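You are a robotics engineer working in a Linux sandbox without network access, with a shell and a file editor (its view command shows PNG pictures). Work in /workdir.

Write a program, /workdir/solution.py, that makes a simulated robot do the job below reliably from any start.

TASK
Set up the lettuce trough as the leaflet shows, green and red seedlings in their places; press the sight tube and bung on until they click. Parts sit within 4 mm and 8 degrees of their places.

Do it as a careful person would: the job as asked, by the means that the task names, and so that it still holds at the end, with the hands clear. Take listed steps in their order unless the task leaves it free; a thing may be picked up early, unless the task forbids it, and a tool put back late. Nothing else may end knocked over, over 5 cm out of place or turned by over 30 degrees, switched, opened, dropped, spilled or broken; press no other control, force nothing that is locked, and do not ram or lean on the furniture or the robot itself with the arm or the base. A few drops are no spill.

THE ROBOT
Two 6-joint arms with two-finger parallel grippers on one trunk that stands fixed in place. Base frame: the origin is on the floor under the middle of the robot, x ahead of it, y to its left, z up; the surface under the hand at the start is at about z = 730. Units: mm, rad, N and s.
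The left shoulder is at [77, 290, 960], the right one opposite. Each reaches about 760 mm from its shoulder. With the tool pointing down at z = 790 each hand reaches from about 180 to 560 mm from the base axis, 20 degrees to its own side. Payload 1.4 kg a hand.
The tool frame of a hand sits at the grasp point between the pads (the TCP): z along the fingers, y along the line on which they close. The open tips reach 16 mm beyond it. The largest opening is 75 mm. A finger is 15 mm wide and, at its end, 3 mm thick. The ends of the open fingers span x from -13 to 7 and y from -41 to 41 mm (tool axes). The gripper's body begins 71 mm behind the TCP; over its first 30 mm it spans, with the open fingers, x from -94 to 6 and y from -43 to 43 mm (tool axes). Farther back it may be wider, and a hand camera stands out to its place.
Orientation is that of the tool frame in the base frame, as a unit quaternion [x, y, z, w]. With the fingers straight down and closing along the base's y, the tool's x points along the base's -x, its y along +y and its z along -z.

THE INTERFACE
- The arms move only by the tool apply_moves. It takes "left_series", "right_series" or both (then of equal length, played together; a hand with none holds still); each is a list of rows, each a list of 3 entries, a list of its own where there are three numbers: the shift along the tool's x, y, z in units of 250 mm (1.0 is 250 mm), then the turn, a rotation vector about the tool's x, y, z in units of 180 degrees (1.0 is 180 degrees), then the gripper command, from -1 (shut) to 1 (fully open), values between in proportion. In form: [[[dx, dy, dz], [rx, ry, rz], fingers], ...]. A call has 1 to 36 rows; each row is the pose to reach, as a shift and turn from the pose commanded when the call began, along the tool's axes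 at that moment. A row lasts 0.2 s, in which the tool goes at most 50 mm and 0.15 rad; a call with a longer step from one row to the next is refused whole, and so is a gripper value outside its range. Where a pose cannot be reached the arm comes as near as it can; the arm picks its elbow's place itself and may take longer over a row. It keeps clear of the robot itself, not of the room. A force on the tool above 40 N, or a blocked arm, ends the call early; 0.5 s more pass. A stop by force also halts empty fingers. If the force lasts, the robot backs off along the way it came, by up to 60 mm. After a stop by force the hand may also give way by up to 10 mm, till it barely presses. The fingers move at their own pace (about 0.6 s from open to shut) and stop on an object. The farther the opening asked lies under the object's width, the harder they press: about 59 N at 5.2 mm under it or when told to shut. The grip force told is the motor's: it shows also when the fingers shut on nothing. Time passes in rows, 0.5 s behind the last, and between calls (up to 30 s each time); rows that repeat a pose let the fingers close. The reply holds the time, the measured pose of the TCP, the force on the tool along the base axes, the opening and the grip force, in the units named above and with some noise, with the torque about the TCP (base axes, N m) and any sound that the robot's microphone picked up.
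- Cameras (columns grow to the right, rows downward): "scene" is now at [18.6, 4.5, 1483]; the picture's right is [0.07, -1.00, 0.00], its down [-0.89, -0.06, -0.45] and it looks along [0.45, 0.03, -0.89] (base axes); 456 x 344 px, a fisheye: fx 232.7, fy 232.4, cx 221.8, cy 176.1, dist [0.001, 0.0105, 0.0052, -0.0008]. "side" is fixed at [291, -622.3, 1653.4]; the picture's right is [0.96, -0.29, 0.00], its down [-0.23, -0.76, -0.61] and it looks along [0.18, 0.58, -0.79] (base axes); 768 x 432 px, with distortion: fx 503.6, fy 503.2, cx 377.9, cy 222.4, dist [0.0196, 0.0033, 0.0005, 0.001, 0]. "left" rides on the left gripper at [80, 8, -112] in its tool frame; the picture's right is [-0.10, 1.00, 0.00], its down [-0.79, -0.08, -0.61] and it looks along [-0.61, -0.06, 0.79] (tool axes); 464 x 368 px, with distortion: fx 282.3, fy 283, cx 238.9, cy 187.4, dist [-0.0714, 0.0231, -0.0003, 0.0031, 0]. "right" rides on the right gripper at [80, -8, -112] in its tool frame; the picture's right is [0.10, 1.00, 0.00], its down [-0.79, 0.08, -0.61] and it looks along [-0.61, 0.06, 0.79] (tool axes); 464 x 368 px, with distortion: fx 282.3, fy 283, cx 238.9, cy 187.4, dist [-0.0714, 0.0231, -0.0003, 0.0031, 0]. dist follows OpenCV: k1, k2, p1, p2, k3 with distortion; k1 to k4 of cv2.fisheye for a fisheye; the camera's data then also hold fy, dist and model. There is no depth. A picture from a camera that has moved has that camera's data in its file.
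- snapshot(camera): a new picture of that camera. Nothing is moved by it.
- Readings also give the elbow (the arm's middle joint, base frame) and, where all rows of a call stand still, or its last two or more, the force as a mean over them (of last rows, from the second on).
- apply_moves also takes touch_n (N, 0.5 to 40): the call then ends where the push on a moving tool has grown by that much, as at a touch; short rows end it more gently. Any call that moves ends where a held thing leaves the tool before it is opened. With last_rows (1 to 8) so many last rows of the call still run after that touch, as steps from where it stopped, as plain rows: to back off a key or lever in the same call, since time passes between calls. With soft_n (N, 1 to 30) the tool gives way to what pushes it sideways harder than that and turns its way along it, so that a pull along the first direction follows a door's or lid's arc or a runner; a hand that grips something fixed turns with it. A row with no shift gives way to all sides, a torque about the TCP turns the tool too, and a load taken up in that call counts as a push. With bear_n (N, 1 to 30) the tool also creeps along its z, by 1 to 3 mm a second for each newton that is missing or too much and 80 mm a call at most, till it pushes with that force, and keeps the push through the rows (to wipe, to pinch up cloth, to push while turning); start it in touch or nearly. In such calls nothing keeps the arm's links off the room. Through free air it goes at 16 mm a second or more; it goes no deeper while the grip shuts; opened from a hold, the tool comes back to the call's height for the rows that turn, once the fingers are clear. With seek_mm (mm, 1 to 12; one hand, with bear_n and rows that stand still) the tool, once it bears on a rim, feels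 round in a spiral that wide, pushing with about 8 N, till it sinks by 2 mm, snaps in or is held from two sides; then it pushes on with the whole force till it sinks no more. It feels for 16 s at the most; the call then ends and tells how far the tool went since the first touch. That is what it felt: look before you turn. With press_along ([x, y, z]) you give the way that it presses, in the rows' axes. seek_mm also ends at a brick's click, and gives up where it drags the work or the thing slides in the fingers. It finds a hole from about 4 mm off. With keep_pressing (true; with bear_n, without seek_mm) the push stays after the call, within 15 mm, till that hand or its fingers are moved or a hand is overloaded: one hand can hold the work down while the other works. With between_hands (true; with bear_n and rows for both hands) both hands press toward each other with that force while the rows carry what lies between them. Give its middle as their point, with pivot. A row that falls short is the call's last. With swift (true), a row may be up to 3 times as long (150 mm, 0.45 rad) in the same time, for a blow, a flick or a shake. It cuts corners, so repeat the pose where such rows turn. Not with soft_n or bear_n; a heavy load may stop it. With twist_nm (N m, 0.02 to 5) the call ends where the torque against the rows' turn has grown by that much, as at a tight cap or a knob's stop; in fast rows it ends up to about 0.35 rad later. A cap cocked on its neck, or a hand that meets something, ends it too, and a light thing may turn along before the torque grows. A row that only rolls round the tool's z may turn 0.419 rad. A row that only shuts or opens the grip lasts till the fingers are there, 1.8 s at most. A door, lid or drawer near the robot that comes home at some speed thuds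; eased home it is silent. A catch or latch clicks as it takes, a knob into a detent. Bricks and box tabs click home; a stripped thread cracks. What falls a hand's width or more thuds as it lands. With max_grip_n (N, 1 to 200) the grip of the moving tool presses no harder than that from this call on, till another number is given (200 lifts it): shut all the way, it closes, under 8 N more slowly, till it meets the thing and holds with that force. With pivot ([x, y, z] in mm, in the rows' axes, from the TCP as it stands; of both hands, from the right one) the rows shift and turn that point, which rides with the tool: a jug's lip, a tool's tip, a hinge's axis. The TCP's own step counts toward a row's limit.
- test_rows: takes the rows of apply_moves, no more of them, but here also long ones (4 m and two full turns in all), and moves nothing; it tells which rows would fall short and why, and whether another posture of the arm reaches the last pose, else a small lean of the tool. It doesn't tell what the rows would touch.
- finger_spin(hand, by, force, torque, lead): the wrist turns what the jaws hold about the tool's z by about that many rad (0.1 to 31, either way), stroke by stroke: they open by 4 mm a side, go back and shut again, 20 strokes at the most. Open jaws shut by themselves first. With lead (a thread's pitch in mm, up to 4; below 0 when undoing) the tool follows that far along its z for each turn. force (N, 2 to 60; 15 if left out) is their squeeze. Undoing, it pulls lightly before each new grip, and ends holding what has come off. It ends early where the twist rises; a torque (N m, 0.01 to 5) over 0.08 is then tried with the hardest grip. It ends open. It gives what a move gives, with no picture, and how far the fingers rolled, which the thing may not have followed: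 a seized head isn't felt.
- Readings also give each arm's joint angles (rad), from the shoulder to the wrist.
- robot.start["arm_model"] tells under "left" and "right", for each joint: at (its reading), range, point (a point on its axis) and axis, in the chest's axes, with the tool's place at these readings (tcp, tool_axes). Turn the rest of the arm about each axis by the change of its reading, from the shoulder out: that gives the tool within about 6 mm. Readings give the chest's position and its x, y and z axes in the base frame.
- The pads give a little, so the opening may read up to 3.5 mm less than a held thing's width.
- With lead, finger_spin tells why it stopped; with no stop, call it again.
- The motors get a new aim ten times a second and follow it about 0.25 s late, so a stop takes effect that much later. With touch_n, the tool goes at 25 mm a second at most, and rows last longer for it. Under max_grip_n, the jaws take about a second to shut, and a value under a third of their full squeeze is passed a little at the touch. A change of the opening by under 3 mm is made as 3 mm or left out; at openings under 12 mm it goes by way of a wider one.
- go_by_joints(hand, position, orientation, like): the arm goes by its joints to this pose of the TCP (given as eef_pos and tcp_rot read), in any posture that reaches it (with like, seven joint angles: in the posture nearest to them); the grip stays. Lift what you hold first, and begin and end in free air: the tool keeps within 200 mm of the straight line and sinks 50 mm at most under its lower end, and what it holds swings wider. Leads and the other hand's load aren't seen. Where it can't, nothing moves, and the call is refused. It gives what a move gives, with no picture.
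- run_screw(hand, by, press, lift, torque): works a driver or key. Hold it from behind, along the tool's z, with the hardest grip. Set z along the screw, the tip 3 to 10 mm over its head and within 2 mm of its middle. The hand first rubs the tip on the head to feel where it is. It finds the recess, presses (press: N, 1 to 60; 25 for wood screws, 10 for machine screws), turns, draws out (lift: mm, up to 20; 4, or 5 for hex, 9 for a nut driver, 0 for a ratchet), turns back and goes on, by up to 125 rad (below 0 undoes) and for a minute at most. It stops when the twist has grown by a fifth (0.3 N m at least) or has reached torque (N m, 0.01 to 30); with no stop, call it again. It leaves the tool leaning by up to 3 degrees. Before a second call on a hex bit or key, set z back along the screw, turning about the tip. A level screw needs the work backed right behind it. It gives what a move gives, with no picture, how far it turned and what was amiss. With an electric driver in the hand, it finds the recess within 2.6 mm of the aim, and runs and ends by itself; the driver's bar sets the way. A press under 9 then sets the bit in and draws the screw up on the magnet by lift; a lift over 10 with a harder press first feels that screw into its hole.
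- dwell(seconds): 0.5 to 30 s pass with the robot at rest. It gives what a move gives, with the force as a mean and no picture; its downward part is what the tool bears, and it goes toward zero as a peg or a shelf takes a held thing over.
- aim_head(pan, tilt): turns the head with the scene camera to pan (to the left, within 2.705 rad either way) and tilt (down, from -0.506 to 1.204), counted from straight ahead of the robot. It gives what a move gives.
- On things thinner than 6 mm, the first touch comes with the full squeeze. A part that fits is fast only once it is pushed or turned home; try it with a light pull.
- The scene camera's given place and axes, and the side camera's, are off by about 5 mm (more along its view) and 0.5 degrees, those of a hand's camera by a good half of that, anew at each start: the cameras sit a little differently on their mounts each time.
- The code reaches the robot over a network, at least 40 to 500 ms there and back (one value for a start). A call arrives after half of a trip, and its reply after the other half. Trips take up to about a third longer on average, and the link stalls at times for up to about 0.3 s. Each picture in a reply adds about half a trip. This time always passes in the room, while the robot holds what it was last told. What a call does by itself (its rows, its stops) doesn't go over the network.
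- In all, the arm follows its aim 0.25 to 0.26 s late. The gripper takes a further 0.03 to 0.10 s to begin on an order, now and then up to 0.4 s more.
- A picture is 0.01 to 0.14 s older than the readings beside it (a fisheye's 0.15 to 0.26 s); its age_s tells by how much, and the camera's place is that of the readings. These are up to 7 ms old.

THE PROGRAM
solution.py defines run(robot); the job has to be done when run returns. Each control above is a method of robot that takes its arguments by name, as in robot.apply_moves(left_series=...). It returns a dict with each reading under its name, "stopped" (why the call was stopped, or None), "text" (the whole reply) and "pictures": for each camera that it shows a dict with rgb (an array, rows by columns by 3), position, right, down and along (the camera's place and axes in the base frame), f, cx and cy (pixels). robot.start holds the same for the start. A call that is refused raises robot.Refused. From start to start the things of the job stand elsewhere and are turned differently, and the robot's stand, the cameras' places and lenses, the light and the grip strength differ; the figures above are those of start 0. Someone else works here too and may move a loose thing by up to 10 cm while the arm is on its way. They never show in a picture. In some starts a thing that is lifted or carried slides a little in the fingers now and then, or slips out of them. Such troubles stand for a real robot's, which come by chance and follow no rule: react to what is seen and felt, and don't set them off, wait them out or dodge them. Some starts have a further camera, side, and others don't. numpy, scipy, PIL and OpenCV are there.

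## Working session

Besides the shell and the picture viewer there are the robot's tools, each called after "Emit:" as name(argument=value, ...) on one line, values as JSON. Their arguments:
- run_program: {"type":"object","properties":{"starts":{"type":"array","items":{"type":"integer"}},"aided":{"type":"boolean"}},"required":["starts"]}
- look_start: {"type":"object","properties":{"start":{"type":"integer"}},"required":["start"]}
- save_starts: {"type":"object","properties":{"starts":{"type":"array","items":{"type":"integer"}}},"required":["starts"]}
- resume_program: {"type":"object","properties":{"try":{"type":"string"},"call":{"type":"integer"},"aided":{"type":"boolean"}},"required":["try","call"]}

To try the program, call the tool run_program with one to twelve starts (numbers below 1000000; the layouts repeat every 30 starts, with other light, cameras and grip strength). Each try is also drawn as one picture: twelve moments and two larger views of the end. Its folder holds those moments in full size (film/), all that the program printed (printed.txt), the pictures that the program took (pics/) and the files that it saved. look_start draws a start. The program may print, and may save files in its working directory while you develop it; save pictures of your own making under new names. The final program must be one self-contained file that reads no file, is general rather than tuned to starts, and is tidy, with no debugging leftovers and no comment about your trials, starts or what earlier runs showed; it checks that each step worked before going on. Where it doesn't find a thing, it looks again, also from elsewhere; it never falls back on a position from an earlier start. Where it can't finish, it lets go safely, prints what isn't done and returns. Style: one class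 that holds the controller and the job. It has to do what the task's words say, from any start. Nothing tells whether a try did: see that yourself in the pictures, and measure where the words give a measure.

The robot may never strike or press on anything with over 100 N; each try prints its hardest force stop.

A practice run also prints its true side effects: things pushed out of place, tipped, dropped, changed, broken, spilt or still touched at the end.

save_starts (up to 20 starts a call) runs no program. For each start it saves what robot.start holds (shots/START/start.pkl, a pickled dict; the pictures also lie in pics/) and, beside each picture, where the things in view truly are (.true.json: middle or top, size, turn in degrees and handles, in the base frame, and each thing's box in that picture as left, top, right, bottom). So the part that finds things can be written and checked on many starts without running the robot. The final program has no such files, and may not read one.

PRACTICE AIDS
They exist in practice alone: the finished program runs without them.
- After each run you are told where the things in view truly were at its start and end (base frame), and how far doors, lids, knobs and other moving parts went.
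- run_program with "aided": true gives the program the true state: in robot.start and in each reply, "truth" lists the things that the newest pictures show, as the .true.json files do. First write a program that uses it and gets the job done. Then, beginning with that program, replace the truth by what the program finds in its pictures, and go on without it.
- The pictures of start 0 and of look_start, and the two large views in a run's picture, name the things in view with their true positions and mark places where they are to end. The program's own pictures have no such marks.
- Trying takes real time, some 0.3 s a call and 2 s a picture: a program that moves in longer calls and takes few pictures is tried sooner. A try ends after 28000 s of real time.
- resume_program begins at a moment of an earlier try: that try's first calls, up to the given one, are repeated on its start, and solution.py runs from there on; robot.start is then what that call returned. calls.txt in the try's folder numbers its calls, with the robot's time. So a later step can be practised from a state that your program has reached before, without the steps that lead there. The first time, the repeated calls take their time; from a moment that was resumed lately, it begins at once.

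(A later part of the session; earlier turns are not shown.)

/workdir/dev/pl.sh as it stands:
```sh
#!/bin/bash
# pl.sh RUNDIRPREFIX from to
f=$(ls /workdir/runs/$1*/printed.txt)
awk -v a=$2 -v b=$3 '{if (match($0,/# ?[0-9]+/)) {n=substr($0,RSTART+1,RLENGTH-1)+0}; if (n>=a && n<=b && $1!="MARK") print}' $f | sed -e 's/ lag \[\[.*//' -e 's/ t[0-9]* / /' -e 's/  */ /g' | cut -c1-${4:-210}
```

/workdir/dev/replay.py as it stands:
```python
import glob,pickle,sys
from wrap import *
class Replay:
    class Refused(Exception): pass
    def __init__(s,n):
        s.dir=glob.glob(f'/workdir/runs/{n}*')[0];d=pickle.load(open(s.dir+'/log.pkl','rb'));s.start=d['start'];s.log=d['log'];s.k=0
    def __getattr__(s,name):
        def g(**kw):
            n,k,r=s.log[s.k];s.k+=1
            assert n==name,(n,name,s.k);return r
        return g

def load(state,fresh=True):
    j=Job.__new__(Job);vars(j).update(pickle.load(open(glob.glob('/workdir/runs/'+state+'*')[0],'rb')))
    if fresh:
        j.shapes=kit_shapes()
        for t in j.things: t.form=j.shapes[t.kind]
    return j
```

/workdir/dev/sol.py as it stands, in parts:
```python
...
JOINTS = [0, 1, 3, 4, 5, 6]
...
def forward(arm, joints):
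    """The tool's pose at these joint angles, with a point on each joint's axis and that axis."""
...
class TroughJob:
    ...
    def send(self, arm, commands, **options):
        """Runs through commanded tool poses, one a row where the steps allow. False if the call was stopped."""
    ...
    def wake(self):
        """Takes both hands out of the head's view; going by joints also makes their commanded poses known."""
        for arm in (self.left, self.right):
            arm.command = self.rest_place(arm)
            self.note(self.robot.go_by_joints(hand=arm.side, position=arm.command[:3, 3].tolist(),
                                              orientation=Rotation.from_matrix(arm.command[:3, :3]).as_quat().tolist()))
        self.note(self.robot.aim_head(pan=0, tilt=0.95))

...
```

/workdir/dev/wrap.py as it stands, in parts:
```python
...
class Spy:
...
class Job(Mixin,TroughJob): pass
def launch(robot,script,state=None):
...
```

View /workdir/start0/pics/000_side.png

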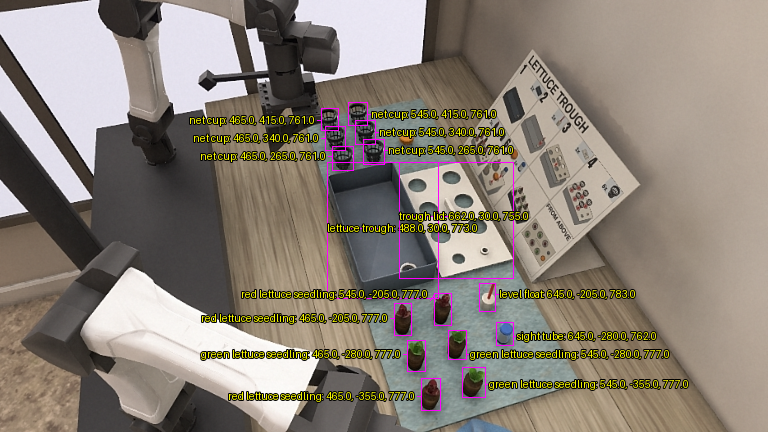

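```bash
cd /workdir/dev; cat t_lag2.py t_lag3.py t_lag4.py plot.py; ls /tmp/lag_*; ./pl.sh 021_start1 41 131 230
```

```text
import pickle,sys,numpy as np
from plot import *
D=pickle.load(open(f'/tmp/lag_{sys.argv[1]}.pkl','rb'));rows=[]
for mode in (0,1):
 for a,side in enumerate(('left','right')):
  row=[]
  for k in range(6):
    P=[]
    for d in D:
        qs=d['qs']
        if d['side']!=side or d['stopped'] or len(qs)<6 or np.abs(qs[-2]-qs[-3]).max()>1e-3 or (side=='left' and 87<d['n']<109): continue
        lead=np.sign(qs[-2,k]-qs[-1,k]);step=max((qs[-4,k]-qs[-5,k])*lead,(qs[-5,k]-qs[-6,k])*lead)
        if abs(qs[-2,k]-qs[-1,k])<.002: continue
        P.append((d['tau'][k] if k in(1,2,3) and not mode else d['q'][k],(qs[-2,k]-d['q'][k])*1000,lead,step*1000/30))
    row.append(panel(P,f'{side} j{k} '+('q' if mode or k not in (1,2,3) else 'tau')))
  rows.append(row)
save(rows)
from replay import *
from plot import *
run=sys.argv[1]
D=pickle.load(open(f'/tmp/lag_{run}.pkl','rb'));R=Replay(run);j=Job(Spy(R,[]));rows=[]
for mode in (0,1):
 for side in ('left','right'):
  arm=getattr(j,side);P=[]
  for d in D:
    if d['side']!=side: continue
    r=R.log[d['n']-1][2];qr=np.array(r[side+'_joint angles'])[JOINTS]
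    tool,pts,axes=forward(arm,d['q'])
    tau=np.cross(axes,tool[:3,3]-pts)@d['F']+axes@d['T']*1000
    e=(d['qs'][-1]-d['q'])+tau/STIFFNESS if mode==0 else qr-d['q']
    P.append((d['n'],e*1000,(d['q'][0]*arm.sign+.7)/1.4))
  rows.append([panel([(n,e[k],1,c) for n,e,c in P],f'{side} j{k} '+('cmd-forcecmd' if mode==0 else 'read-derived'),(-30,30)) for k in range(6)])
save(rows)
from replay import *
np.set_printoptions(precision=0,linewidth=220)
run=sys.argv[1];lo,hi=map(int,sys.argv[2:4])
D=pickle.load(open(f'/tmp/lag_{run}.pkl','rb'));R=Replay(run)
for d in D:
    if not lo<=d['n']<=hi or len(d['qs'])<6 or d['side']!=sys.argv[4]: continue
    r=R.log[d['n']-1][2];qr=np.array(r[d['side']+'_joint angles'])[JOINTS];qs=d['qs']
    print('#',d['n'],len(qs)-1,'q',(qr*1000).astype(int).tolist())
    for k in (1,2,3): print('    j%d'%k,'from %4.0f'%((d['q0'][k]-qr[k])*1000),'cmd-q',((qs[:,k]-qr[k])*1000).round().astype(int)[-13:].tolist())
import numpy as np,cv2
def panel(pts,title,yl=(-45,45),W=300,H=300,xl=None):
    im=np.full((H,W,3),255,np.uint8);pts=np.array(pts,float)
    if len(pts):
        x0,x1=xl or (pts[:,0].min()-1e-6,pts[:,0].max()+1e-6)
        for y in range(int(yl[0]//10*10),int(yl[1])+1,10):
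            v=int(H-1-(y-yl[0])/(yl[1]-yl[0])*(H-1));cv2.line(im,(0,v),(W,v),(150,150,150) if y==0 else (225,225,225))
        for x,y,s,c in pts:
            col=cv2.applyColorMap(np.uint8([[np.clip(c,0,1)*255]]),cv2.COLORMAP_JET)[0,0].tolist()
            cv2.drawMarker(im,(int(8+(x-x0)/(x1-x0)*(W-16)),int(H-1-(y-yl[0])/(yl[1]-yl[0])*(H-1))),col,cv2.MARKER_TRIANGLE_UP if s>0 else cv2.MARKER_TILTED_CROSS,6,1)
        title+=' [%.2f %.2f]'%(x0,x1)
    cv2.putText(im,title,(4,12),0,.4,(0,0,0));cv2.rectangle(im,(0,0),(W-1,H-1),(0,0,0));return im
def save(rows): cv2.imwrite('/tmp/a.png',np.vstack([np.hstack(r) for r in rows]))
/tmp/lag_021_start0.pkl
/tmp/lag_021_start1.pkl
#41 look right jump [ 0.5 0.5 -0.2] 0.3 trou103:0.80 | float true [ 30. -118. 48.] tilt 0 err [0.7 0.3 0.7] lean 0.3
#41 misfit float [0.9 0.5 0.7] lean 0.3 
#41 ==== END 0 OK
#41 ==== STEP 1 lid None [ 0. 0. 61.5]
#41 PLAN lid [663.1 38.8 737.7] yaw 0 tilt 44 room 14 real 79
#42 travel right [ 423.8 -133.6 906.1] off [ 1. -0.4 2.2] w 74.6
#43 travel left [657. 38.8 828.7] off [ 1.9 -0.7 2.2] w 74.9
#44 look right jump [0.1 1. 0.9] 0.3 trou113:0.67 cup4:0.75 cup8:0.75 fing64:0.81 fing67:0.99 cup12:0.75 | lid true [174. -1. 16.] tilt 0 err [0.1 0.7 0.5] lean 0.0
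#45 look left jump [1.2 3.7 0. ] 0.9 fing67:0.94 fing64:1.00 | lid true [174. -1. 16.] tilt 0 err [0.1 0.7 0.5] lean 0.0
#46 settle left off [ 3.6 -1.3 3.1] ang 0.5
#47 look right jump [ 0.3 0.6 -0.1] 0.2 trou113:0.70 cup13:0.77 cup4:0.50 cup8:0.75 fing64:0.80 fing67:0.97 | lid true [174. -1. 16.] tilt 0 err [0.2 0.7 0.5] lean 0.0
#48 look left jump [ 0.4 1.3 -0.3] 0.5 fing67:0.97 fing64:1.00 | lid true [174. -1. 16.] tilt 0 err [0.2 0.7 0.5] lean 0.0
#49 slide left off [-0.2 1.9 5.4] F [-1.7, 1.1, 1.0] w 74.9
#50 look right jump [0.5 0.6 0.2] 0.1 trou110:0.66 cup12:0.75 cup4:0.75 cup8:0.50 fing64:0.86 fing67:0.97 | lid true [174. -1. 16.] tilt 0 err [0.2 0.7 0.5] lean 0.0
#51 look left jump [ 1.1 -0.5 0.6] 0.1 fing5:1.00 | lid true [174. -1. 16.] tilt 0 err [0.2 0.7 0.5] lean 0.0
#52 settle left off [-0.3 2.4 0.8] ang 0.4
#53 look right jump [0.4 0.5 0.2] 0.1 trou114:0.72 cup12:0.75 cup4:0.50 cup8:0.50 fing64:0.84 fing67:0.97 | lid true [173. 0. 16.] tilt 0 err [ 1.2 -0.2 0.5] lean 0.0
#54 look left jump [ 1.3 -1.6 1.2] 0.1 fing67:0.96 fing64:1.00 | lid true [173. 0. 16.] tilt 0 err [ 1.1 -0.2 0.5] lean 0.0
#55 slide left off [ 4. -0.3 8. ] F [-3.9, 1.3, 1.1] w 74.9
#56 look right jump [0.5 0.5 0.2] 0.1 trou110:0.66 cup12:0.75 cup5:0.60 cup8:0.62 fing64:0.88 fing67:0.97 | lid true [173. 0. 16.] tilt 0 err [ 1.1 -0.2 0.5] lean 0.0
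#57 look left jump [ 0.8 -0.2 0.8] 0.1 fing7:0.86 fing5:1.00 | lid true [173. 0. 16.] tilt 0 err [ 1.1 -0.2 0.5] lean 0.0
#58 settle left off [ -2.2 4.3 -11. ] ang 1.1
#59 look right jump [0.5 0.5 0.2] 0.1 trou113:0.60 cup12:0.67 cup5:0.60 cup8:0.50 fing64:0.75 fing67:0.99 | lid true [173. 0. 16.] tilt 0 err [ 1.1 -0.1 0.5] lean 0.0
#60 look left jump [ 1.3 -0.7 0.8] 0.1 fing68:0.94 fing64:1.00 trou31:0.71 | lid true [173. 0. 16.] tilt 0 err [ 0.4 -0.5 0.5] lean 0.0
#61 settle left off [-1.8 -1.8 2.7] ang 0.3
#62 look right jump [ 0.8 0.4 -0. ] 0.1 trou114:0.68 cup12:0.75 cup5:0.60 cup8:0.50 fing64:0.80 fing67:0.99 | lid true [173. 0. 16.] tilt 0 err [0.9 0.3 0.5] lean 0.0
#63 look left jump [ 0.3 -1.4 1.6] 0.2 fing68:0.93 fing64:1.00 | lid true [173. 0. 16.] tilt 0 err [0.8 0.3 0.5] lean 0.0
#64 settle left off [-0.8 -2. 0.8] ang 0.3
#64 ==== END 1 FAILED
#64 ==== STEP 1 lid None [ 0. 0. 61.5]
#64 PLAN lid [663.2 38.9 738.4] yaw 0 tilt 44 room 14 real 109
#65 travel right [ 424. -133.9 906.8] off [ 1.5 -1.5 3.4] w 74.6
#66 travel left [657.1 38.9 829.4] off [ 0.3 -0.9 -2.8] w 74.9
#67 look right jump [ 0.2 0.6 -0.2] 0.2 trou113:0.66 cup12:0.75 cup5:0.60 cup8:0.50 fing64:0.80 fing67:0.99 | lid true [173. 0. 16.] tilt 0 err [0.9 0.5 0.5] lean 0.0
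#68 look left jump [ 0.6 -0.6 0.5] 0.1 trou7:0.00 fing67:0.99 fing64:1.00 | lid true [173. 0. 16.] tilt 0 err [0.8 0.4 0.5] lean 0.0
#69 settle left off [-1.4 2.1 -4.9] ang 0.8
#70 look right jump [0.4 0.4 0. ] 0.2 trou113:0.70 cup12:0.75 cup4:0.50 cup8:0.50 fing64:0.78 fing67:0.97 | lid true [173. 0. 16.] tilt 0 err [0.8 0.4 0.5] lean 0.0
#71 look left jump [ 0.8 -0.5 0.6] 0.1 trou14:0.21 fing68:0.96 fing64:0.98 | lid true [173. 0. 16.] tilt 0 err [0.8 0.4 0.5] lean 0.0
#72 settle left off [ 1.1 1.3 -2.1] ang 0.3
#73 look right jump [0.3 0.4 0.2] 0.2 trou113:0.64 cup12:0.67 cup5:0.60 cup8:0.50 fing64:0.81 fing67:1.00 | lid true [173. 0. 16.] tilt 0 err [0.8 0.4 0.5] lean 0.0
#74 look left jump [0.8 0.2 0.8] 0.0 fing68:0.99 fing64:1.00 | lid true [173. 0. 16.] tilt 0 err [0.8 0.4 0.5] lean 0.0
#75 settle left off [ 0.7 1.4 -0.1] ang 0.2
#76 look right jump [0.6 0.4 0.1] 0.2 trou113:0.67 cup12:0.75 cup4:0.50 cup8:0.50 fing64:0.80 fing67:0.97 | lid true [173. 0. 16.] tilt 0 err [0.8 0.4 0.5] lean 0.0
#77 look left jump [ 1.4 -0.2 1.1] 0.1 fing68:0.96 fing64:1.00 | lid true [173. 0. 16.] tilt 0 err [0.8 0.4 0.5] lean 0.0
#78 settle left off [ 2.5 -2.4 6.1] ang 0.8
#79 look right jump [0.4 0.8 0.2] 0.1 trou114:0.69 cup12:0.75 cup5:0.60 cup8:0.50 fing64:0.83 fing67:0.97 | lid true [173. 0. 16.] tilt 0 err [0.8 0.4 0.5] lean 0.0
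#80 look left jump [0.9 0.1 0.9] 0.1 fing67:0.93 fing64:0.98 | lid true [173. 0. 16.] tilt 0 err [0.8 0.4 0.5] lean 0.0
#81 settle left off [-1.1 0. -1. ] ang 0.5
#82 look right jump [0.4 0.8 0.1] 0.1 trou113:0.73 cup12:0.75 cup4:0.75 cup8:0.50 fing64:0.80 fing67:0.97 | lid true [173. 0. 16.] tilt 0 err [0.8 0.5 0.5] lean 0.0
#83 look left jump [ 0.9 -0.3 0.9] 0.1 fing68:0.94 fing64:0.98 | lid true [173. 0. 16.] tilt 0 err [0.8 0.5 0.5] lean 0.0
#84 slide left off [ 0. -0.1 -0.9] F [1.4, 0.0, -0.1] w 74.9
#85 look right jump [0.3 0.8 0.1] 0.1 trou110:0.64 cup12:0.58 cup4:0.50 cup8:0.62 fing64:0.86 fing67:0.97 | lid true [173. 0. 16.] tilt 0 err [0.9 0.5 0.5] lean 0.0
#86 look left jump [ 0.8 -0.4 0.7] 0.0 | lid true [173. 0. 16.] tilt 0 err [0.9 0.5 0.5] lean 0.0
#87 fingers (0, 200) w 69.6 f 52.4
#88 slide left off [ -1. 0.9 -11. ] F [4.3, -3.4, -2.4] w 69.6
#89 look right jump [0.1 0.8 0.4] 0.1 trou110:0.58 lid45:1.00 cup12:0.58 cup4:0.50 cup8:0.50 fing64:0.84 fing67:0.99 | lid true [171. 0. 28.] tilt 0 err [1. 0.4 1.2] lean 1.0
#90 look left jump [ 0.8 -0.1 -0. ] 0.2 | lid true [171. 0. 28.] tilt 0 err [2.1 0.3 1.4] lean 0.9
#91 travel left [483.4 37.9 873.5] off [ 0. 0.4 -5.4] w 69.6
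#92 look right jump [0.3 0.4 0.2] 0.1 trou85:0.64 lid165:0.96 fing64:0.70 fing67:0.97 | lid true [ -1. 3. 117.] tilt 1 err [0.5 0. 1.5] lean 0.8
#93 look left jump [1.9 0.7 1.3] 0.3 floa9:0.22 lid180:0.90 | lid true [ -1. 3. 117.] tilt 1 err [1.2 0.2 1.7] lean 0.8
#93 misfit lid [ 0.4 3.1 40.7] lean 0.8 yaw -0.3
#94 settle left off [ 1.5 -1.4 4.2] ang 0.9
#95 look right jump [ 0.1 0.6 -0.2] 0.1 trou83:0.61 lid163:0.99 cup4:0.50 fing64:0.66 fing67:0.97 | lid true [ 2. -1. 114.] tilt 1 err [ 0.2 -0.3 1.4] lean 1.0
#96 look left jump [1.1 0.3 0.3] 0.1 floa8:0.38 lid180:0.92 | lid true [ 2. -1. 114.] tilt 1 err [ 1.2 -0.1 1.6] lean 0.9
#96 misfit lid [ 3.3 -1.3 37.6] lean 0.9 yaw -0.1
#97 settle left off [ 2. -2. 4.9] ang 1.0
#98 look right jump [0.1 0.6 0. ] 0.1 trou84:0.64 lid165:0.99 cup4:0.50 fing64:0.67 fing67:0.97 | lid true [ 2. -2. 115.] tilt 1 err [ 0.5 -0.3 0.5] lean 1.1
#99 look left jump [0.8 0.1 0.6] 0.1 floa10:0.60 lid181:0.93 | lid true [ 2. -2. 115.] tilt 1 err [ 1.3 -0.1 1. ] lean 1.0
#99 misfit lid [ 3.5 -2.3 38. ] lean 1.0 yaw -0.1
#100 settle left off [ 0.3 -0.8 3.7] ang 0.6
#101 look right jump [0.2 0.7 0.1] 0.1 trou84:0.67 lid168:0.99 fing64:0.69 fing67:0.97 | lid true [ 0. -1. 113.] tilt 1 err [ 0.6 -0. 1.1] lean 0.7
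#102 look left jump [0.7 0.1 0.6] 0.2 floa7:0.43 lid181:0.93 | lid true [ 0. -1. 113.] tilt 1 err [ 1.2 -0.1 1.3] lean 0.6
#102 misfit lid [ 1.3 -1.3 36.4] lean 0.6 yaw -0.1
#103 slide left off [ 0.6 -0.2 0.7] F [-2.0, -0.4, -1.4] w 69.6
#104 look right jump [ 0. 0.7 -0.1] 0.1 trou74:0.61 lid199:0.96 cup4:0.75 fing64:0.62 fing67:0.97 | lid true [ 0. -1. 79.] tilt 0 err [0.9 0.5 0.8] lean 0.2
#105 look left jump [ 0.9 -0.2 0.8] 0.1 lid174:1.00 | lid true [ 0. -1. 79.] tilt 0 err [1.8 0.1 1.5] lean 0.1
#105 misfit lid [ 1.8 -0.9 2.5] lean 0.1 yaw -0.0
#105 misfit lid [ 1.8 -0.9 2.5] lean 0.1 yaw -0.0
#107 look right jump [0. 0.7 0.4] 0.1 trou73:0.55 lid199:0.97 cup4:0.75 fing64:0.64 fing67:0.97 | lid true [ 0. 0. 78.] tilt 0 err [-0.3 0.6 0.7] lean 0.2
#108 look left jump [ 0.9 -0.3 0.4] 0.1 lid173:0.99 | lid true [ 0. 0. 78.] tilt 0 err [0.6 0.2 1.2] lean 0.2
#108 misfit lid [0.6 0.2 1.2] lean 0.2 yaw -0.1
#109 fingers (75.0, 200) w 74.9 f 0.0
#110 slide left off [-3.5 1.7 -5.9] F [-1.4, 0.5, -1.1] w 74.9
#111 look right jump [0.2 0.6 0.1] 0.1 trou73:0.56 cup12:0.67 cup4:0.50 cup7:0.43 fing64:0.69 fing67:0.97 | lid true [ 0. 0. 77.] tilt 0 err [0. 0.5 1.4] lean 0.2
#112 look left jump [1. 0.6 0.7] 0.1 fing68:0.99 fing64:1.00 | lid true [ 0. 0. 77.] tilt 0 err [0. 0.4 1.6] lean 0.3
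#112 misfit lid [-0. 0.4 0.6] lean 0.3 yaw -0.0
#112 ==== END 1 OK
#112 ==== STEP 2 cup None [ 44. -48. -23.]
#112 PLAN cup [465.1 272.8 739.4] yaw 46 tilt 23 room 15 real 188
#113 travel right [ 260. -450. 979.4] off [-1.4 3.6 -1.4] w 74.6
#114 travel left [464.8 272.6 818.6] off [-0.5 3. -3. ] w 74.9
#115 look left jump [ 0.8 -4.7 -0.4] 0.5 cup39:0.56 fing68:0.74 fing64:0.78 | cup true [-21. 235. 22.] tilt 0 err [-1.8 0.2 0.5] lean 0.0
#116 settle left off [-2.1 0.9 -1.5] ang 0.5
#117 look left jump [ 1. -0.3 1.1] 0.2 cup74:0.76 fing68:0.53 fing64:0.75 cup24:0.75 | cup true [-21. 235. 22.] tilt 0 err [-1.8 0.1 0.5] lean 0.0
#118 fingers (0, 10) w 48.2 f 9.5
#119 slide left off [-1. 0.4 -2.1] F [-0.1, -0.2, 0.1] w 48.2
#120 look left jump [0.5 1. 0.3] 0.1 cup63:0.57 | cup true [-22. 234. 45.] tilt 0 err [-1. 0.4 0.3] lean 1.6
#121 travel left [531.9 -8.4 873.9] off [-2.6 -0.7 -6.9] w 48.2
#122 look left jump [-0.3 0.6 1.5] 0.7 cup63:0.73 seed13:0.77 | cup true [ 40. -46. 105.] tilt 0 err [0.8 0.1 0.3] lean 1.0
#122 misfit cup [-3.6 1.7 44.3] lean 0.7 
#123 settle left off [-0.4 1.4 1.9] ang 0.1
#124 look left jump [1.4 0.9 0.7] 0.4 cup63:0.79 seed12:0.75 | cup true [ 46. -45. 101.] tilt 1 err [0.6 0.3 0.2] lean 0.1
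#124 misfit cup [ 2.4 2.7 40.2] lean 0.2 
#125 settle left off [-0.6 -0.7 2.5] ang 0.1
#126 look left jump [-0.2 -1.6 0.7] 0.2 cup63:0.81 seed13:0.77 | cup true [ 42. -50. 101.] tilt 1 err [1. 0.3 0.9] lean 0.3
#126 misfit cup [-1.3 -2.4 40.9] lean 0.1 
#127 slide left off [1.1 0.9 2.3] F [-1.5, 0.3, 0.0] w 48.2
#128 look left jump [ 0.8 -0.3 0.3] 0.1 seed10:0.50 cup34:0.74 seed12:0.67 | cup true [ 46. -48. 70.] tilt 1 err [0.8 0.5 0.4] lean 0.1
#128 misfit cup [ 2.7 -0.3 9.6] lean 0.3 
#129 fingers (62.2, 10) w 62.0 f 0.0
#130 slide left off [-1.7 0.7 -3.4] F [-0.2, -1.2, -1.0] w 62.0
#131 look left jump [ 0.3 -0.9 0.7] 0.2 seed13:0.77 | cup true [ 45. -48. 59.] tilt 0 err [-0.3 1.5 1.9] lean 0.7
#131 misfit cup [0.4 0.8 0.1] lean 0.5 
#131 ==== END 2 OK
#131 ==== STEP 3 cup None [ 44. 30. -23.]
#131 PLAN cup [464.6 347.4 739.9] yaw 19 tilt 20 room 12 real 230
```

```bash
cd /workdir/dev; python3 t_lag4.py 021_start1 43 86 left
```

```text
# 43 31 q [483, 1178, 709, 510, 1871, 361]
    j1 from -1193 cmd-q [-434, -343, -256, -175, -103, -43, -2, 13, 13, 13, 13, 13, -6]
    j2 from 1127 cmd-q [651, 538, 421, 304, 194, 99, 32, 7, 7, 7, 7, 7, 19]
    j3 from  769 cmd-q [-100, -107, -77, -64, -44, -21, -3, 5, 5, 5, 5, 5, -8]
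# 46 8 q [487, 1180, 703, 501, 1871, 365]
    j1 from    1 cmd-q [-8, -33, -53, -53, -7, 1, 1, 1, -18]
    j2 from   -1 cmd-q [25, 16, 30, 30, 42, 54, 54, 54, 41]
    j3 from   14 cmd-q [1, 4, 2, 2, -13, -29, -29, -29, -16]
# 49 9 q [489, 1232, 836, 316, 1871, 365]
    j1 from  -56 cmd-q [-70, -28, -21, -11, 1, 15, 31, 31, 31, 15]
    j2 from -126 cmd-q [-92, -94, -67, -44, -26, -11, 1, 1, 1, -15]
    j3 from  180 cmd-q [169, 138, 104, 72, 41, 13, -14, -14, -14, 2]
# 52 9 q [487, 1145, 778, 461, 1869, 363]
    j1 from   85 cmd-q [102, 59, 27, -18, -18, 28, 36, 36, 36, 17]
    j2 from   60 cmd-q [43, 22, -20, -72, -72, -34, -22, -22, -22, -35]
    j3 from -144 cmd-q [-143, -91, -28, 68, 68, 23, 7, 7, 7, 22]
# 55 9 q [485, 1232, 831, 307, 1869, 363]
    j1 from  -90 cmd-q [-70, -47, -34, -19, -2, 16, 36, 36, 36, 14]
    j2 from  -47 cmd-q [-88, -38, -22, -10, -1, 5, 8, 8, 8, -2]
    j3 from  149 cmd-q [176, 121, 93, 67, 43, 20, -1, -1, -1, 10]
# 58 9 q [483, 1166, 770, 473, 1869, 365]
    j1 from   65 cmd-q [80, 35, 2, -45, -45, 13, 21, 21, 21, -4]
    j2 from   64 cmd-q [59, 38, -6, -51, -51, -20, -9, -9, -9, -18]
    j3 from -168 cmd-q [-156, -107, -48, 51, 51, 17, 1, 1, 1, 10]
# 61 8 q [492, 1147, 763, 482, 1871, 367]
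    j1 from   18 cmd-q [15, -12, -30, -30, 24, 32, 32, 32, 9]
    j2 from   10 cmd-q [-11, -28, -37, -37, -12, 0, 0, 0, -7]
    j3 from  -10 cmd-q [1, 24, 37, 37, 7, -9, -9, -9, -2]
# 64 8 q [489, 1161, 744, 490, 1869, 367]
    j1 from  -18 cmd-q [-5, -36, -43, -43, 15, 23, 23, 23, -2]
    j2 from   27 cmd-q [12, -12, -18, -18, 3, 15, 15, 15, 10]
    j3 from  -15 cmd-q [-9, 20, 28, 28, -2, -18, -18, -18, -11]
# 66 9 q [487, 1162, 754, 473, 1869, 365]
    j1 from   -1 cmd-q [-3, 3, 3, -24, -28, -28, -28, -28, -28, -5]
    j2 from  -13 cmd-q [0, -18, -18, 0, 11, 11, 11, 11, 11, 4]
    j3 from   19 cmd-q [6, 10, 10, 1, -8, -8, -8, -8, -8, 3]
# 69 8 q [482, 1162, 757, 485, 1866, 365]
    j1 from   -2 cmd-q [-5, -30, -45, -45, 10, 18, 18, 18, -6]
    j2 from    4 cmd-q [1, -28, -29, -29, -3, 9, 9, 9, 2]
    j3 from  -17 cmd-q [-9, 20, 33, 33, -3, -19, -19, -19, -9]
# 72 8 q [482, 1161, 750, 480, 1866, 365]
    j1 from   -1 cmd-q [-5, -30, -46, -46, 5, 13, 13, 13, -8]
    j2 from   10 cmd-q [9, -19, -20, -20, 9, 21, 21, 21, 12]
    j3 from    4 cmd-q [-4, 31, 36, 36, -5, -21, -21, -21, -8]
# 75 8 q [482, 1148, 770, 466, 1866, 365]
    j1 from   14 cmd-q [5, -17, -33, -33, 12, 20, 20, 20, 2]
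    j2 from  -20 cmd-q [-8, -20, -17, -17, -5, 7, 7, 7, -5]
    j3 from   15 cmd-q [6, 42, 50, 50, 3, -12, -12, -12, 3]
# 78 8 q [487, 1148, 752, 473, 1866, 365]
    j1 from   -1 cmd-q [1, -23, -34, -34, 13, 21, 21, 21, 1]
    j2 from   22 cmd-q [13, -14, -20, -20, 11, 23, 23, 23, 14]
    j3 from   -9 cmd-q [-4, 28, 42, 42, -1, -16, -16, -16, -3]
# 81 8 q [487, 1159, 749, 490, 1866, 367]
    j1 from  -10 cmd-q [-10, -34, -44, -44, 2, 11, 11, 11, -9]
    j2 from    3 cmd-q [17, 4, 7, 7, 19, 31, 31, 31, 18]
    j3 from  -16 cmd-q [-20, 15, 26, 26, -19, -35, -35, -35, -20]
# 84 9 q [487, 1248, 826, 319, 1866, 367]
    j1 from  -92 cmd-q [-98, -59, -49, -38, -24, -9, 8, 8, 8, -10]
    j2 from  -70 cmd-q [-59, -47, -24, -4, 11, 24, 33, 33, 33, 17]
    j3 from  167 cmd-q [151, 122, 87, 55, 24, -5, -33, -33, -33, -16]
```

```bash
cd /workdir/dev; cat > t_lag5.py <<'EOF'
from replay import *
np.set_printoptions(precision=0,linewidth=220)
run=sys.argv[1];lo,hi=map(int,sys.argv[2:4])
D=pickle.load(open(f'/tmp/lag_{run}.pkl','rb'));R=Replay(run);j=Job(Spy(R,[]))
for d in D:
    if not lo<=d['n']<=hi or d['side']!=sys.argv[4]: continue
    arm=getattr(j,d['side'])
    r=R.log[d['n']-1][2];qr=np.array(r[d['side']+'_joint angles'])[JOINTS];qs=d['qs']
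    tool,pts,axes=forward(arm,d['q'])
    tau=np.cross(axes,tool[:3,3]-pts)@d['F']+axes@d['T']*1000
    c=forward(arm,qs[-1])[0]
    t0=R.log[d['n']-2][2]['time']
    print('#',d['n'],len(qs)-1,'dt %.1f'%(r['time']-t0),'cmd-q',((qs[-1]-qr)*1000).round().astype(int).tolist(),'force',(-tau/STIFFNESS*1000).round().astype(int).tolist(),'pose-read',((d['q']-qr)*1000).round().astype(int).tolist(),'dx',np.round(c[:3,3]-tool[:3,3],1).tolist())
EOF
python3 t_lag5.py 021_start1 43 130 left; python3 - <<'EOF'
import sys; sys.path.insert(0,'/workdir/dev')
from replay import *
R=Replay('021_start1');print(R.log[45][2]['text']);print(R.log[45][1])
EOF
```

```text
# 43 31 dt 7.0 cmd-q [2, -6, 19, -8, 3, -1] force [1, 3, 1, -2, -4, 4] pose-read [0, 3, -7, 5, 1, 2] dx [-2.2, 0.7, -2.5]
time: 98.5
left_eef_pos: [649.4, 26.1, 841.9]
left_tcp_rot: [0.001, 0.92, -0.025, 0.391]
left_wrist_force: [-2.8, 0.7, -1.3]
left_ft_torque: [-0.03, -0.04, 0.02]
left_gripper_width: 74.9
left_grasp_force: 0.0
left_joint angles: [0.487, 1.18, 0.0, 0.703, 0.501, 1.871, 0.365]
left_elbow: [292.9, 176.1, 1060.9]
right_eef_pos: [414.0, -141.1, 907.6]
right_tcp_rot: [-0.315, 0.921, 0.072, 0.219]
right_wrist_force: [-0.9, 0.0, 0.1]
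right_ft_torque: [-0.03, 0.0, -0.02]
right_gripper_width: 74.6
right_grasp_force: 0.2
right_joint angles: [0.401, 0.229, 0.0, 1.881, 0.576, 1.461, -0.232]
right_elbow: [133.8, -268.9, 1216.9]
left joints allow a turn about the tool's z of: [2.443, -1.571]
chest position: [0.0, 0.0, 959.9]
chest axes: [[1.0, 0.0, 0.0], [0.0, 1.0, 0.0], [0.0, 0.0, 1.0]]
head pan, tilt: [-0.002, 0.949]
{'left_series': [[[-0.07135368782380373, 0.012330996535743424, -0.0361453067466889], [0.002322516542936838, -0.008783003654560403, -0.0016239210656603335], 1.0], [[-0.09037233583760007, 0.01561288844918201, -0.056870847092663664], [0.002797167173361693, -0.010807064074792653, -0.0017570896773666611], 1.0], [[-0.09037233583760007, 0.01561288844918201, -0.056870847092663664], [0.002797167173361693, -0.01080706407479264, -0.0017570896773666615], 1.0], [[0.023119176497981245, -0.014094695580288835, 0.008631554044081896], [0.0019179355723816292, 0.0016080907158904675, -0.0017963882547002738], 1.0], [[0.049948743750544054, -0.022180327503260065, 0.025480059595212937], [0.0022762458175021303, 0.0030362240498239493, -0.0023425396079849426], 1.0], [[0.049948743750544054, -0.022180327503260065, 0.025480059595212937], [0.002276245817502131, 0.003036224049823941, -0.002342539607984944], 1.0], [[0.049948743750544054, -0.022180327503260065, 0.025480059595212937], [0.002276245817502131, 0.003036224049823941, -0.002342539607984944], 1.0], [[-0.004563294638094704, -0.013432923618370353, -0.005781271072906066], [0.003003619428765784, -0.002430337875842664, -0.0026311575755396527], 1.0]]}Traceback (most recent call last):
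  File "/workdir/dev/t_lag5.py", line 12, in <module>
    t0=R.log[d['n']-2][2]['time']
       ~~~~~~~~~~~~~~~~~~^^^^^^^^
KeyError: 'time'
```

```bash
cd /workdir/dev; sed -i "s/t0=R.log\[d\['n'\]-2\]\[2\]\['time'\]/t0=0/; s/'dt %.1f'%(r\['time'\]-t0),//" t_lag5.py; python3 t_lag5.py 021_start1 43 130 left
```

```text
# 43 31 cmd-q [2, -6, 19, -8, 3, -1] force [1, 3, 1, -2, -4, 4] pose-read [0, 3, -7, 5, 1, 2] dx [-2.2, 0.7, -2.5]
# 46 8 cmd-q [1, -18, 41, -16, -1, 2] force [-4, -14, -13, -69, 7, 0] pose-read [0, -4, 7, -5, 0, 0] dx [-3.6, 1.3, -3.1]
# 49 9 cmd-q [1, 15, -15, 2, -2, 3] force [2, 3, -2, -27, -10, 7] pose-read [-2, -2, 2, 1, -1, 1] dx [0.5, -2.2, -4.3]
# 52 9 cmd-q [1, 17, -35, 22, 2, 4] force [1, -1, -3, -21, 1, 2] pose-read [-1, -3, 6, -5, 0, -1] dx [0.9, -1.9, -0.7]
# 55 9 cmd-q [2, 14, -2, 10, 0, 5] force [-4, 1, -7, -58, 1, 5] pose-read [0, -1, 3, -2, 2, 0] dx [-3.9, 0.1, -9.0]
# 58 9 cmd-q [4, -4, -18, 10, 0, 2] force [1, -1, -4, -34, -8, 1] pose-read [0, -1, 3, -1, 1, 1] dx [1.4, -3.9, 8.2]
# 61 8 cmd-q [-4, 9, -7, -2, -6, -1] force [0, 3, 4, 21, 1, 2] pose-read [0, -4, 8, -7, -1, -3] dx [1.5, 1.1, -3.3]
# 64 8 cmd-q [-4, -2, 10, -11, -3, 0] force [8, -8, -14, -93, -19, 12] pose-read [-1, -2, 1, -1, -1, -2] dx [0.8, 1.8, -2.1]
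# 66 9 cmd-q [-3, -5, 4, 3, -3, 2] force [10, -6, -8, -46, -23, 8] pose-read [0, -2, 7, -5, 1, 1] dx [0.0, 1.1, 1.7]
# 69 8 cmd-q [1, -6, 2, -9, -1, 1] force [0, 0, -4, -39, -5, 5] pose-read [0, -2, 3, -1, -1, 0] dx [1.7, -1.8, 3.9]
# 72 8 cmd-q [2, -8, 12, -8, -1, 1] force [2, 8, 9, 53, -2, -4] pose-read [0, 1, 0, 1, 0, 0] dx [-0.5, -1.6, 2.3]
# 75 8 cmd-q [3, 2, -5, 3, -1, 0] force [-7, -12, -13, -66, 11, 2] pose-read [0, -1, 4, -2, -1, 0] dx [-0.1, -2.2, 1.3]
# 78 8 cmd-q [0, 1, 14, -3, -1, 1] force [2, -3, -8, -58, -8, 4] pose-read [0, 1, 0, 1, -1, 0] dx [-2.0, 1.3, -5.0]
# 81 8 cmd-q [1, -9, 18, -20, -1, -1] force [2, 7, 7, 36, -6, 3] pose-read [0, -3, 7, -4, 0, -2] dx [1.0, -1.1, 1.2]
# 84 9 cmd-q [0, -10, 17, -16, -1, -1] force [5, 2, 3, 20, -8, 1] pose-read [0, -1, -1, 1, 0, -1] dx [0.1, -0.6, 1.3]
# 87 2 cmd-q [0, -8, 17, -15, -3, 1] force [-5, 22, 19, 62, 8, 3] pose-read [-1, 0, 2, -1, -1, 0] dx [-0.2, -0.8, 1.2]
# 88 7 cmd-q [0, -40, -17, -22, 3, 2] force [-10, -8, 5, 69, 37, -14] pose-read [-1, 0, -2, 3, -1, 0] dx [13.1, -6.7, 34.9]
# 91 20 cmd-q [1, -26, -19, -17, 11, 1] force [4, -15, -11, -28, -1, 2] pose-read [0, 0, -1, 2, 0, 2] dx [9.4, -6.1, 22.1]
# 94 8 cmd-q [3, -10, -10, -31, 17, 1] force [4, -16, -11, -33, 0, 2] pose-read [0, 0, -2, 1, 1, 0] dx [8.1, -5.1, 12.7]
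# 97 8 cmd-q [0, -9, -8, -27, 15, 2] force [6, -4, -3, -6, -8, -1] pose-read [-1, 0, 1, -1, 1, -1] dx [7.3, -4.2, 10.8]
# 100 8 cmd-q [2, -4, -12, -29, 15, 1] force [-3, -7, -4, -8, 16, -3] pose-read [0, 1, 0, 0, 1, 0] dx [8.5, -4.9, 10.8]
# 103 9 cmd-q [3, -12, -6, -35, 16, 1] force [-8, -12, -13, -55, 22, -1] pose-read [1, 0, 0, 1, 2, 0] dx [8.5, -5.6, 12.6]
# 106 36 cmd-q [-2, -6, -7, -10, 4, 3] force [-3, -5, -5, -28, 18, 1] pose-read [-1, -1, -1, 3, -1, 0] dx [4.5, -2.3, 5.8]
# 109 2 cmd-q [-2, -6, -7, -10, 4, 3] force [0, 1, 3, 15, 5, 0] pose-read [-1, -1, -2, 3, 0, 1] dx [4.6, -2.0, 5.7]
# 110 7 cmd-q [0, 1, -18, 13, 4, 2] force [-2, -8, -10, -39, 7, 1] pose-read [0, -1, 0, -1, 2, 1] dx [2.5, -1.3, 3.8]
# 114 21 cmd-q [6, -3, -6, 2, 3, 3] force [4, -2, -1, -2, -12, 1] pose-read [1, 0, 1, -2, 1, -2] dx [1.8, -2.1, 2.3]
# 116 10 cmd-q [-5, -1, -7, 1, -5, -6] force [1, -8, -12, -45, -3, 5] pose-read [-1, -1, -1, -1, 1, 0] dx [2.1, 0.7, 1.5]
# 118 2 cmd-q [-5, -1, 0, 0, -5, -6] force [-1, 6, 2, -5, 4, 0] pose-read [-1, -1, 0, 2, 0, 0] dx [0.5, 1.2, 0.2]
# 119 7 cmd-q [-2, -7, 0, -1, 0, -1] force [-1, 0, 0, -3, 3, -1] pose-read [0, -1, 1, 0, 1, -1] dx [1.7, 0.5, 2.8]
# 121 31 cmd-q [-2, -3, -27, 14, 2, 2] force [-2, -4, -6, -39, 6, -1] pose-read [0, -2, 1, -1, -2, 0] dx [3.2, -0.7, 8.6]
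# 123 8 cmd-q [2, 4, -5, 2, 1, 1] force [7, 7, 10, 65, -14, 1] pose-read [0, -2, 6, -3, 0, -1] dx [0.1, -1.6, 0.4]
# 125 8 cmd-q [0, 2, 1, -7, 0, 1] force [2, -2, -2, -10, -6, -1] pose-read [1, -2, 5, -4, 0, -1] dx [1.3, -0.3, -0.6]
# 127 8 cmd-q [0, 1, 0, 1, 2, 0] force [-4, -2, -5, -33, 11, -5] pose-read [0, -1, 1, 1, 1, 0] dx [-0.2, 0.0, -1.1]
# 129 2 cmd-q [0, 1, 0, 1, 2, 0] force [-4, -1, -1, -5, 11, -4] pose-read [0, -1, 1, 1, 1, 0] dx [-0.2, 0.0, -1.1]
# 130 6 cmd-q [0, -1, -14, 6, 1, 1] force [-7, -6, -2, 6, 17, -7] pose-read [-1, -3, 4, -2, 1, 2] dx [1.4, -1.8, 4.3]
```

```bash
cd /workdir; cat > solution.py <<'EOF'
import sys
sys.path.insert(0,'/workdir/dev')
from wrap import *
def script(j):
    j.wake();arm=j.left
    def q(): return np.array(j.reading['left_joint angles'])[JOINTS]
    def go(qs,tag):
        j.send(arm,[forward(arm,x)[0] for x in qs])
        print(tag,'lag',((qs[-1]-q())*1000).round().astype(int).tolist(),'pose',((qs[-1]-arm.joints)*1000).round().astype(int).tolist(),'F',j.reading['left_wrist_force'],j.reading['left_ft_torque'],j.reading['stopped'] or '')
    base=np.array([.487,1.0,.75,.66,1.87,.365])
    go(list(np.linspace(arm.joints,base,30))+[base]*3,'arrive')
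    cur=base
    for name,d in (('j2',[0,0,.08,0,0,0]),('j1',[0,.08,0,0,0,0]),('weak',[0,-.05,.1,-.05,0,0]),('all',[.03,.08,.06,-.12,.03,.03])):
        d=np.array(d)
        for n in (1,3,10):
            for rep in range(2):
                for s in (1,-1):
                    nxt=cur+s*d
                    go(list(np.linspace(cur,nxt,n+1)[1:])+[nxt]*3,f'{name} n{n} {s:+d}');cur=nxt
def run(robot): launch(robot,script)
EOF
```

```text
(no output)
```

Emit:
run_program(starts=[1], aided=true)

```text
start 1: the program ran to its end; ended at 122 s after 52 calls; force stops 0; side effects: none; picture: runs/022_start1/film.png
truly, at the start (base frame, mm): lettuce trough middle [478.0, 32.0, 773.0], turned -90.0 degrees; level float middle [634.0, -204.0, 783.0], turned -90.0 degrees; trough lid middle [652.0, 31.0, 755.0], turned -90.0 degrees; net cup middle [456.0, 267.0, 761.0], turned -90.0 degrees; green lettuce seedling middle [453.0, -278.0, 777.0], turned -90.0 degrees; net cup middle [456.0, 342.0, 761.0], turned -90.0 degrees; red lettuce seedling middle [454.0, -203.0, 777.0], turned -40.0 degrees; net cup middle [456.0, 417.0, 761.0], turned -90.0 degrees; green lettuce seedling middle [533.0, -279.0, 777.0], turned 10.0 degrees; net cup middle [536.0, 266.0, 761.0], turned -90.0 degrees; red lettuce seedling middle [453.0, -353.0, 777.0], turned 60.0 degrees; net cup middle [536.0, 341.0, 761.0], turned -90.0 degrees; green lettuce seedling middle [533.0, -354.0, 777.0], turned 110.0 degrees; net cup middle [536.0, 416.0, 761.0], turned -90.0 degrees; red lettuce seedling middle [534.0, -204.0, 777.0], turned 160.0 degrees; sight tube middle [633.0, -279.0, 762.0], turned -90.0 degrees
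truly, at the end (base frame, mm): lettuce trough middle [478.0, 32.0, 773.0], turned -90.0 degrees; level float middle [634.0, -204.0, 783.0], turned -90.0 degrees; trough lid middle [652.0, 31.0, 755.0], turned -90.0 degrees; net cup middle [456.0, 267.0, 761.0], turned -90.0 degrees; green lettuce seedling middle [453.0, -278.0, 777.0], turned -90.0 degrees; net cup middle [456.0, 342.0, 761.0], turned -90.0 degrees; red lettuce seedling middle [454.0, -203.0, 777.0], turned -40.0 degrees; net cup middle [456.0, 417.0, 761.0], turned -90.0 degrees; green lettuce seedling middle [533.0, -279.0, 777.0], turned 10.0 degrees; net cup middle [536.0, 266.0, 761.0], turned -90.0 degrees; red lettuce seedling middle [453.0, -353.0, 777.0], turned 60.0 degrees; net cup middle [536.0, 341.0, 761.0], turned -90.0 degrees; green lettuce seedling middle [533.0, -354.0, 777.0], turned 110.0 degrees; net cup middle [536.0, 416.0, 761.0], turned -90.0 degrees; red lettuce seedling middle [534.0, -204.0, 777.0], turned 160.0 degrees; sight tube middle [633.0, -279.0, 762.0], turned -90.0 degrees
 [-3.8, 2.1, -1.3] [-0.01, -0.03, -0.02] 
weak n1 +1 lag [-2, -26, -2, -8, 4, 0] pose [-1, -24, -7, -5, 5, 2] F [3.3, -2.1, 0.6] [0.0, 0.02, -0.02] 
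weak n1 -1 lag [-2, 23, -20, 16, 4, 0] pose [0, 26, -27, 20, 7, 2] F [-5.4, 3.1, -1.5] [-0.01, -0.03, 0.01] 
weak n3 +1 lag [-2, -34, 17, -15, 4, 0] pose [0, -33, 14, -13, 6, 2] F [4.9, -2.5, -0.3] [0.02, 0.04, -0.02] 
weak n3 -1 lag [-2, 23, -25, 16, 4, 0] pose [-1, 26, -30, 18, 5, 1] F [-4.6, 2.2, -0.8] [0.0, -0.03, -0.02] 
weak n3 +1 lag [0, -34, 16, -15, 4, 2] pose [1, -32, 11, -11, 6, 2] F [4.8, -1.7, 0.7] [-0.01, 0.06, 0.0] 
weak n3 -1 lag [0, 23, -27, 18, 4, 0] pose [0, 26, -32, 22, 6, 2] F [-3.8, 2.2, -1.1] [-0.01, -0.04, -0.01] 
weak n10 +1 lag [-2, -33, 26, -20, 4, 0] pose [-1, -32, 26, -20, 5, 1] F [3.3, -2.0, 0.8] [0.04, 0.06, -0.05] 
weak n10 -1 lag [-2, 24, -21, 14, 4, 0] pose [0, 25, -22, 15, 4, 1] F [-4.0, 3.2, -0.9] [-0.03, -0.02, 0.01] 
weak n10 +1 lag [0, -33, 10, -11, 4, 0] pose [0, -32, 9, -12, 5, 1] F [5.3, -2.4, 1.1] [0.01, 0.04, 0.0] 
weak n10 -1 lag [-2, 26, -25, 16, 4, 0] pose [-1, 26, -27, 18, 4, 2] F [-5.3, 2.7, -0.3] [-0.04, -0.01, -0.02] 
all n1 +1 lag [0, 21, 0, -6, 12, 8] pose [0, 23, -4, -5, 11, 8] F [1.8, 0.4, 0.1] [0.01, 0.04, -0.04] 
all n1 -1 lag [-3, -31, -16, 14, -10, -9] pose [-3, -30, -19, 16, -11, -10] F [-1.0, 0.3, -0.9] [0.05, -0.02, -0.01] 
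all n1 +1 lag [0, 17, 19, -19, 15, 8] pose [1, 16, 22, -19, 14, 9] F [-0.7, 1.0, 0.7] [0.02, 0.04, 0.0] 
all n1 -1 lag [-5, -40, -4, 11, -11, -14] pose [-4, -38, -7, 11, -10, -13] F [0.2, -0.9, -1.2] [-0.02, -0.05, 0.04] 
all n3 +1 lag [4, 28, 5, -12, 17, 8] pose [3, 27, 9, -15, 16, 8] F [-0.1, 0.5, 1.5] [0.02, 0.05, -0.04] 
all n3 -1 lag [-3, -28, -11, 2, -11, -10] pose [-4, -26, -14, 4, -13, -12] F [-0.8, 0.6, -1.4] [-0.03, -0.03, 0.04] 
all n3 +1 lag [4, 22, 9, -15, 15, 8] pose [4, 25, 7, -16, 16, 6] F [-1.6, 1.3, 1.0] [0.02, 0.04, -0.03] 
all n3 -1 lag [-7, -28, -23, 14, -13, -10] pose [-8, -25, -31, 20, -14, -11] F [-1.1, -0.3, -1.8] [0.01, -0.06, 0.03] 
all n10 +1 lag [4, 21, 4, -19, 12, 9] pose [3, 20, 2, -18, 11, 10] F [-1.8, 0.6, -0.2] [0.01, 0.07, -0.05] 
all n10 -1 lag [-5, -23, -21, 18, -10, -12] pose [-6, -22, -25, 20, -9, -11] F [0.3, -0.5, -1.2] [-0.01, -0.03, 0.0] 
all n10 +1 lag [2, 24, 14, -17, 12, 11] pose [2, 24, 14, -17, 10, 11] F [-1.3, 0.7, -0.3] [-0.01, 0.06, -0.04] 
all n10 -1 lag [-5, -42, -6, 6, -11, -12] pose [-4, -41, -9, 9, -10, -12] F [1.1, -0.4, -2.0] [-0.01, -0.03, 0.03] 
real 70 sim 122 calls 52
```

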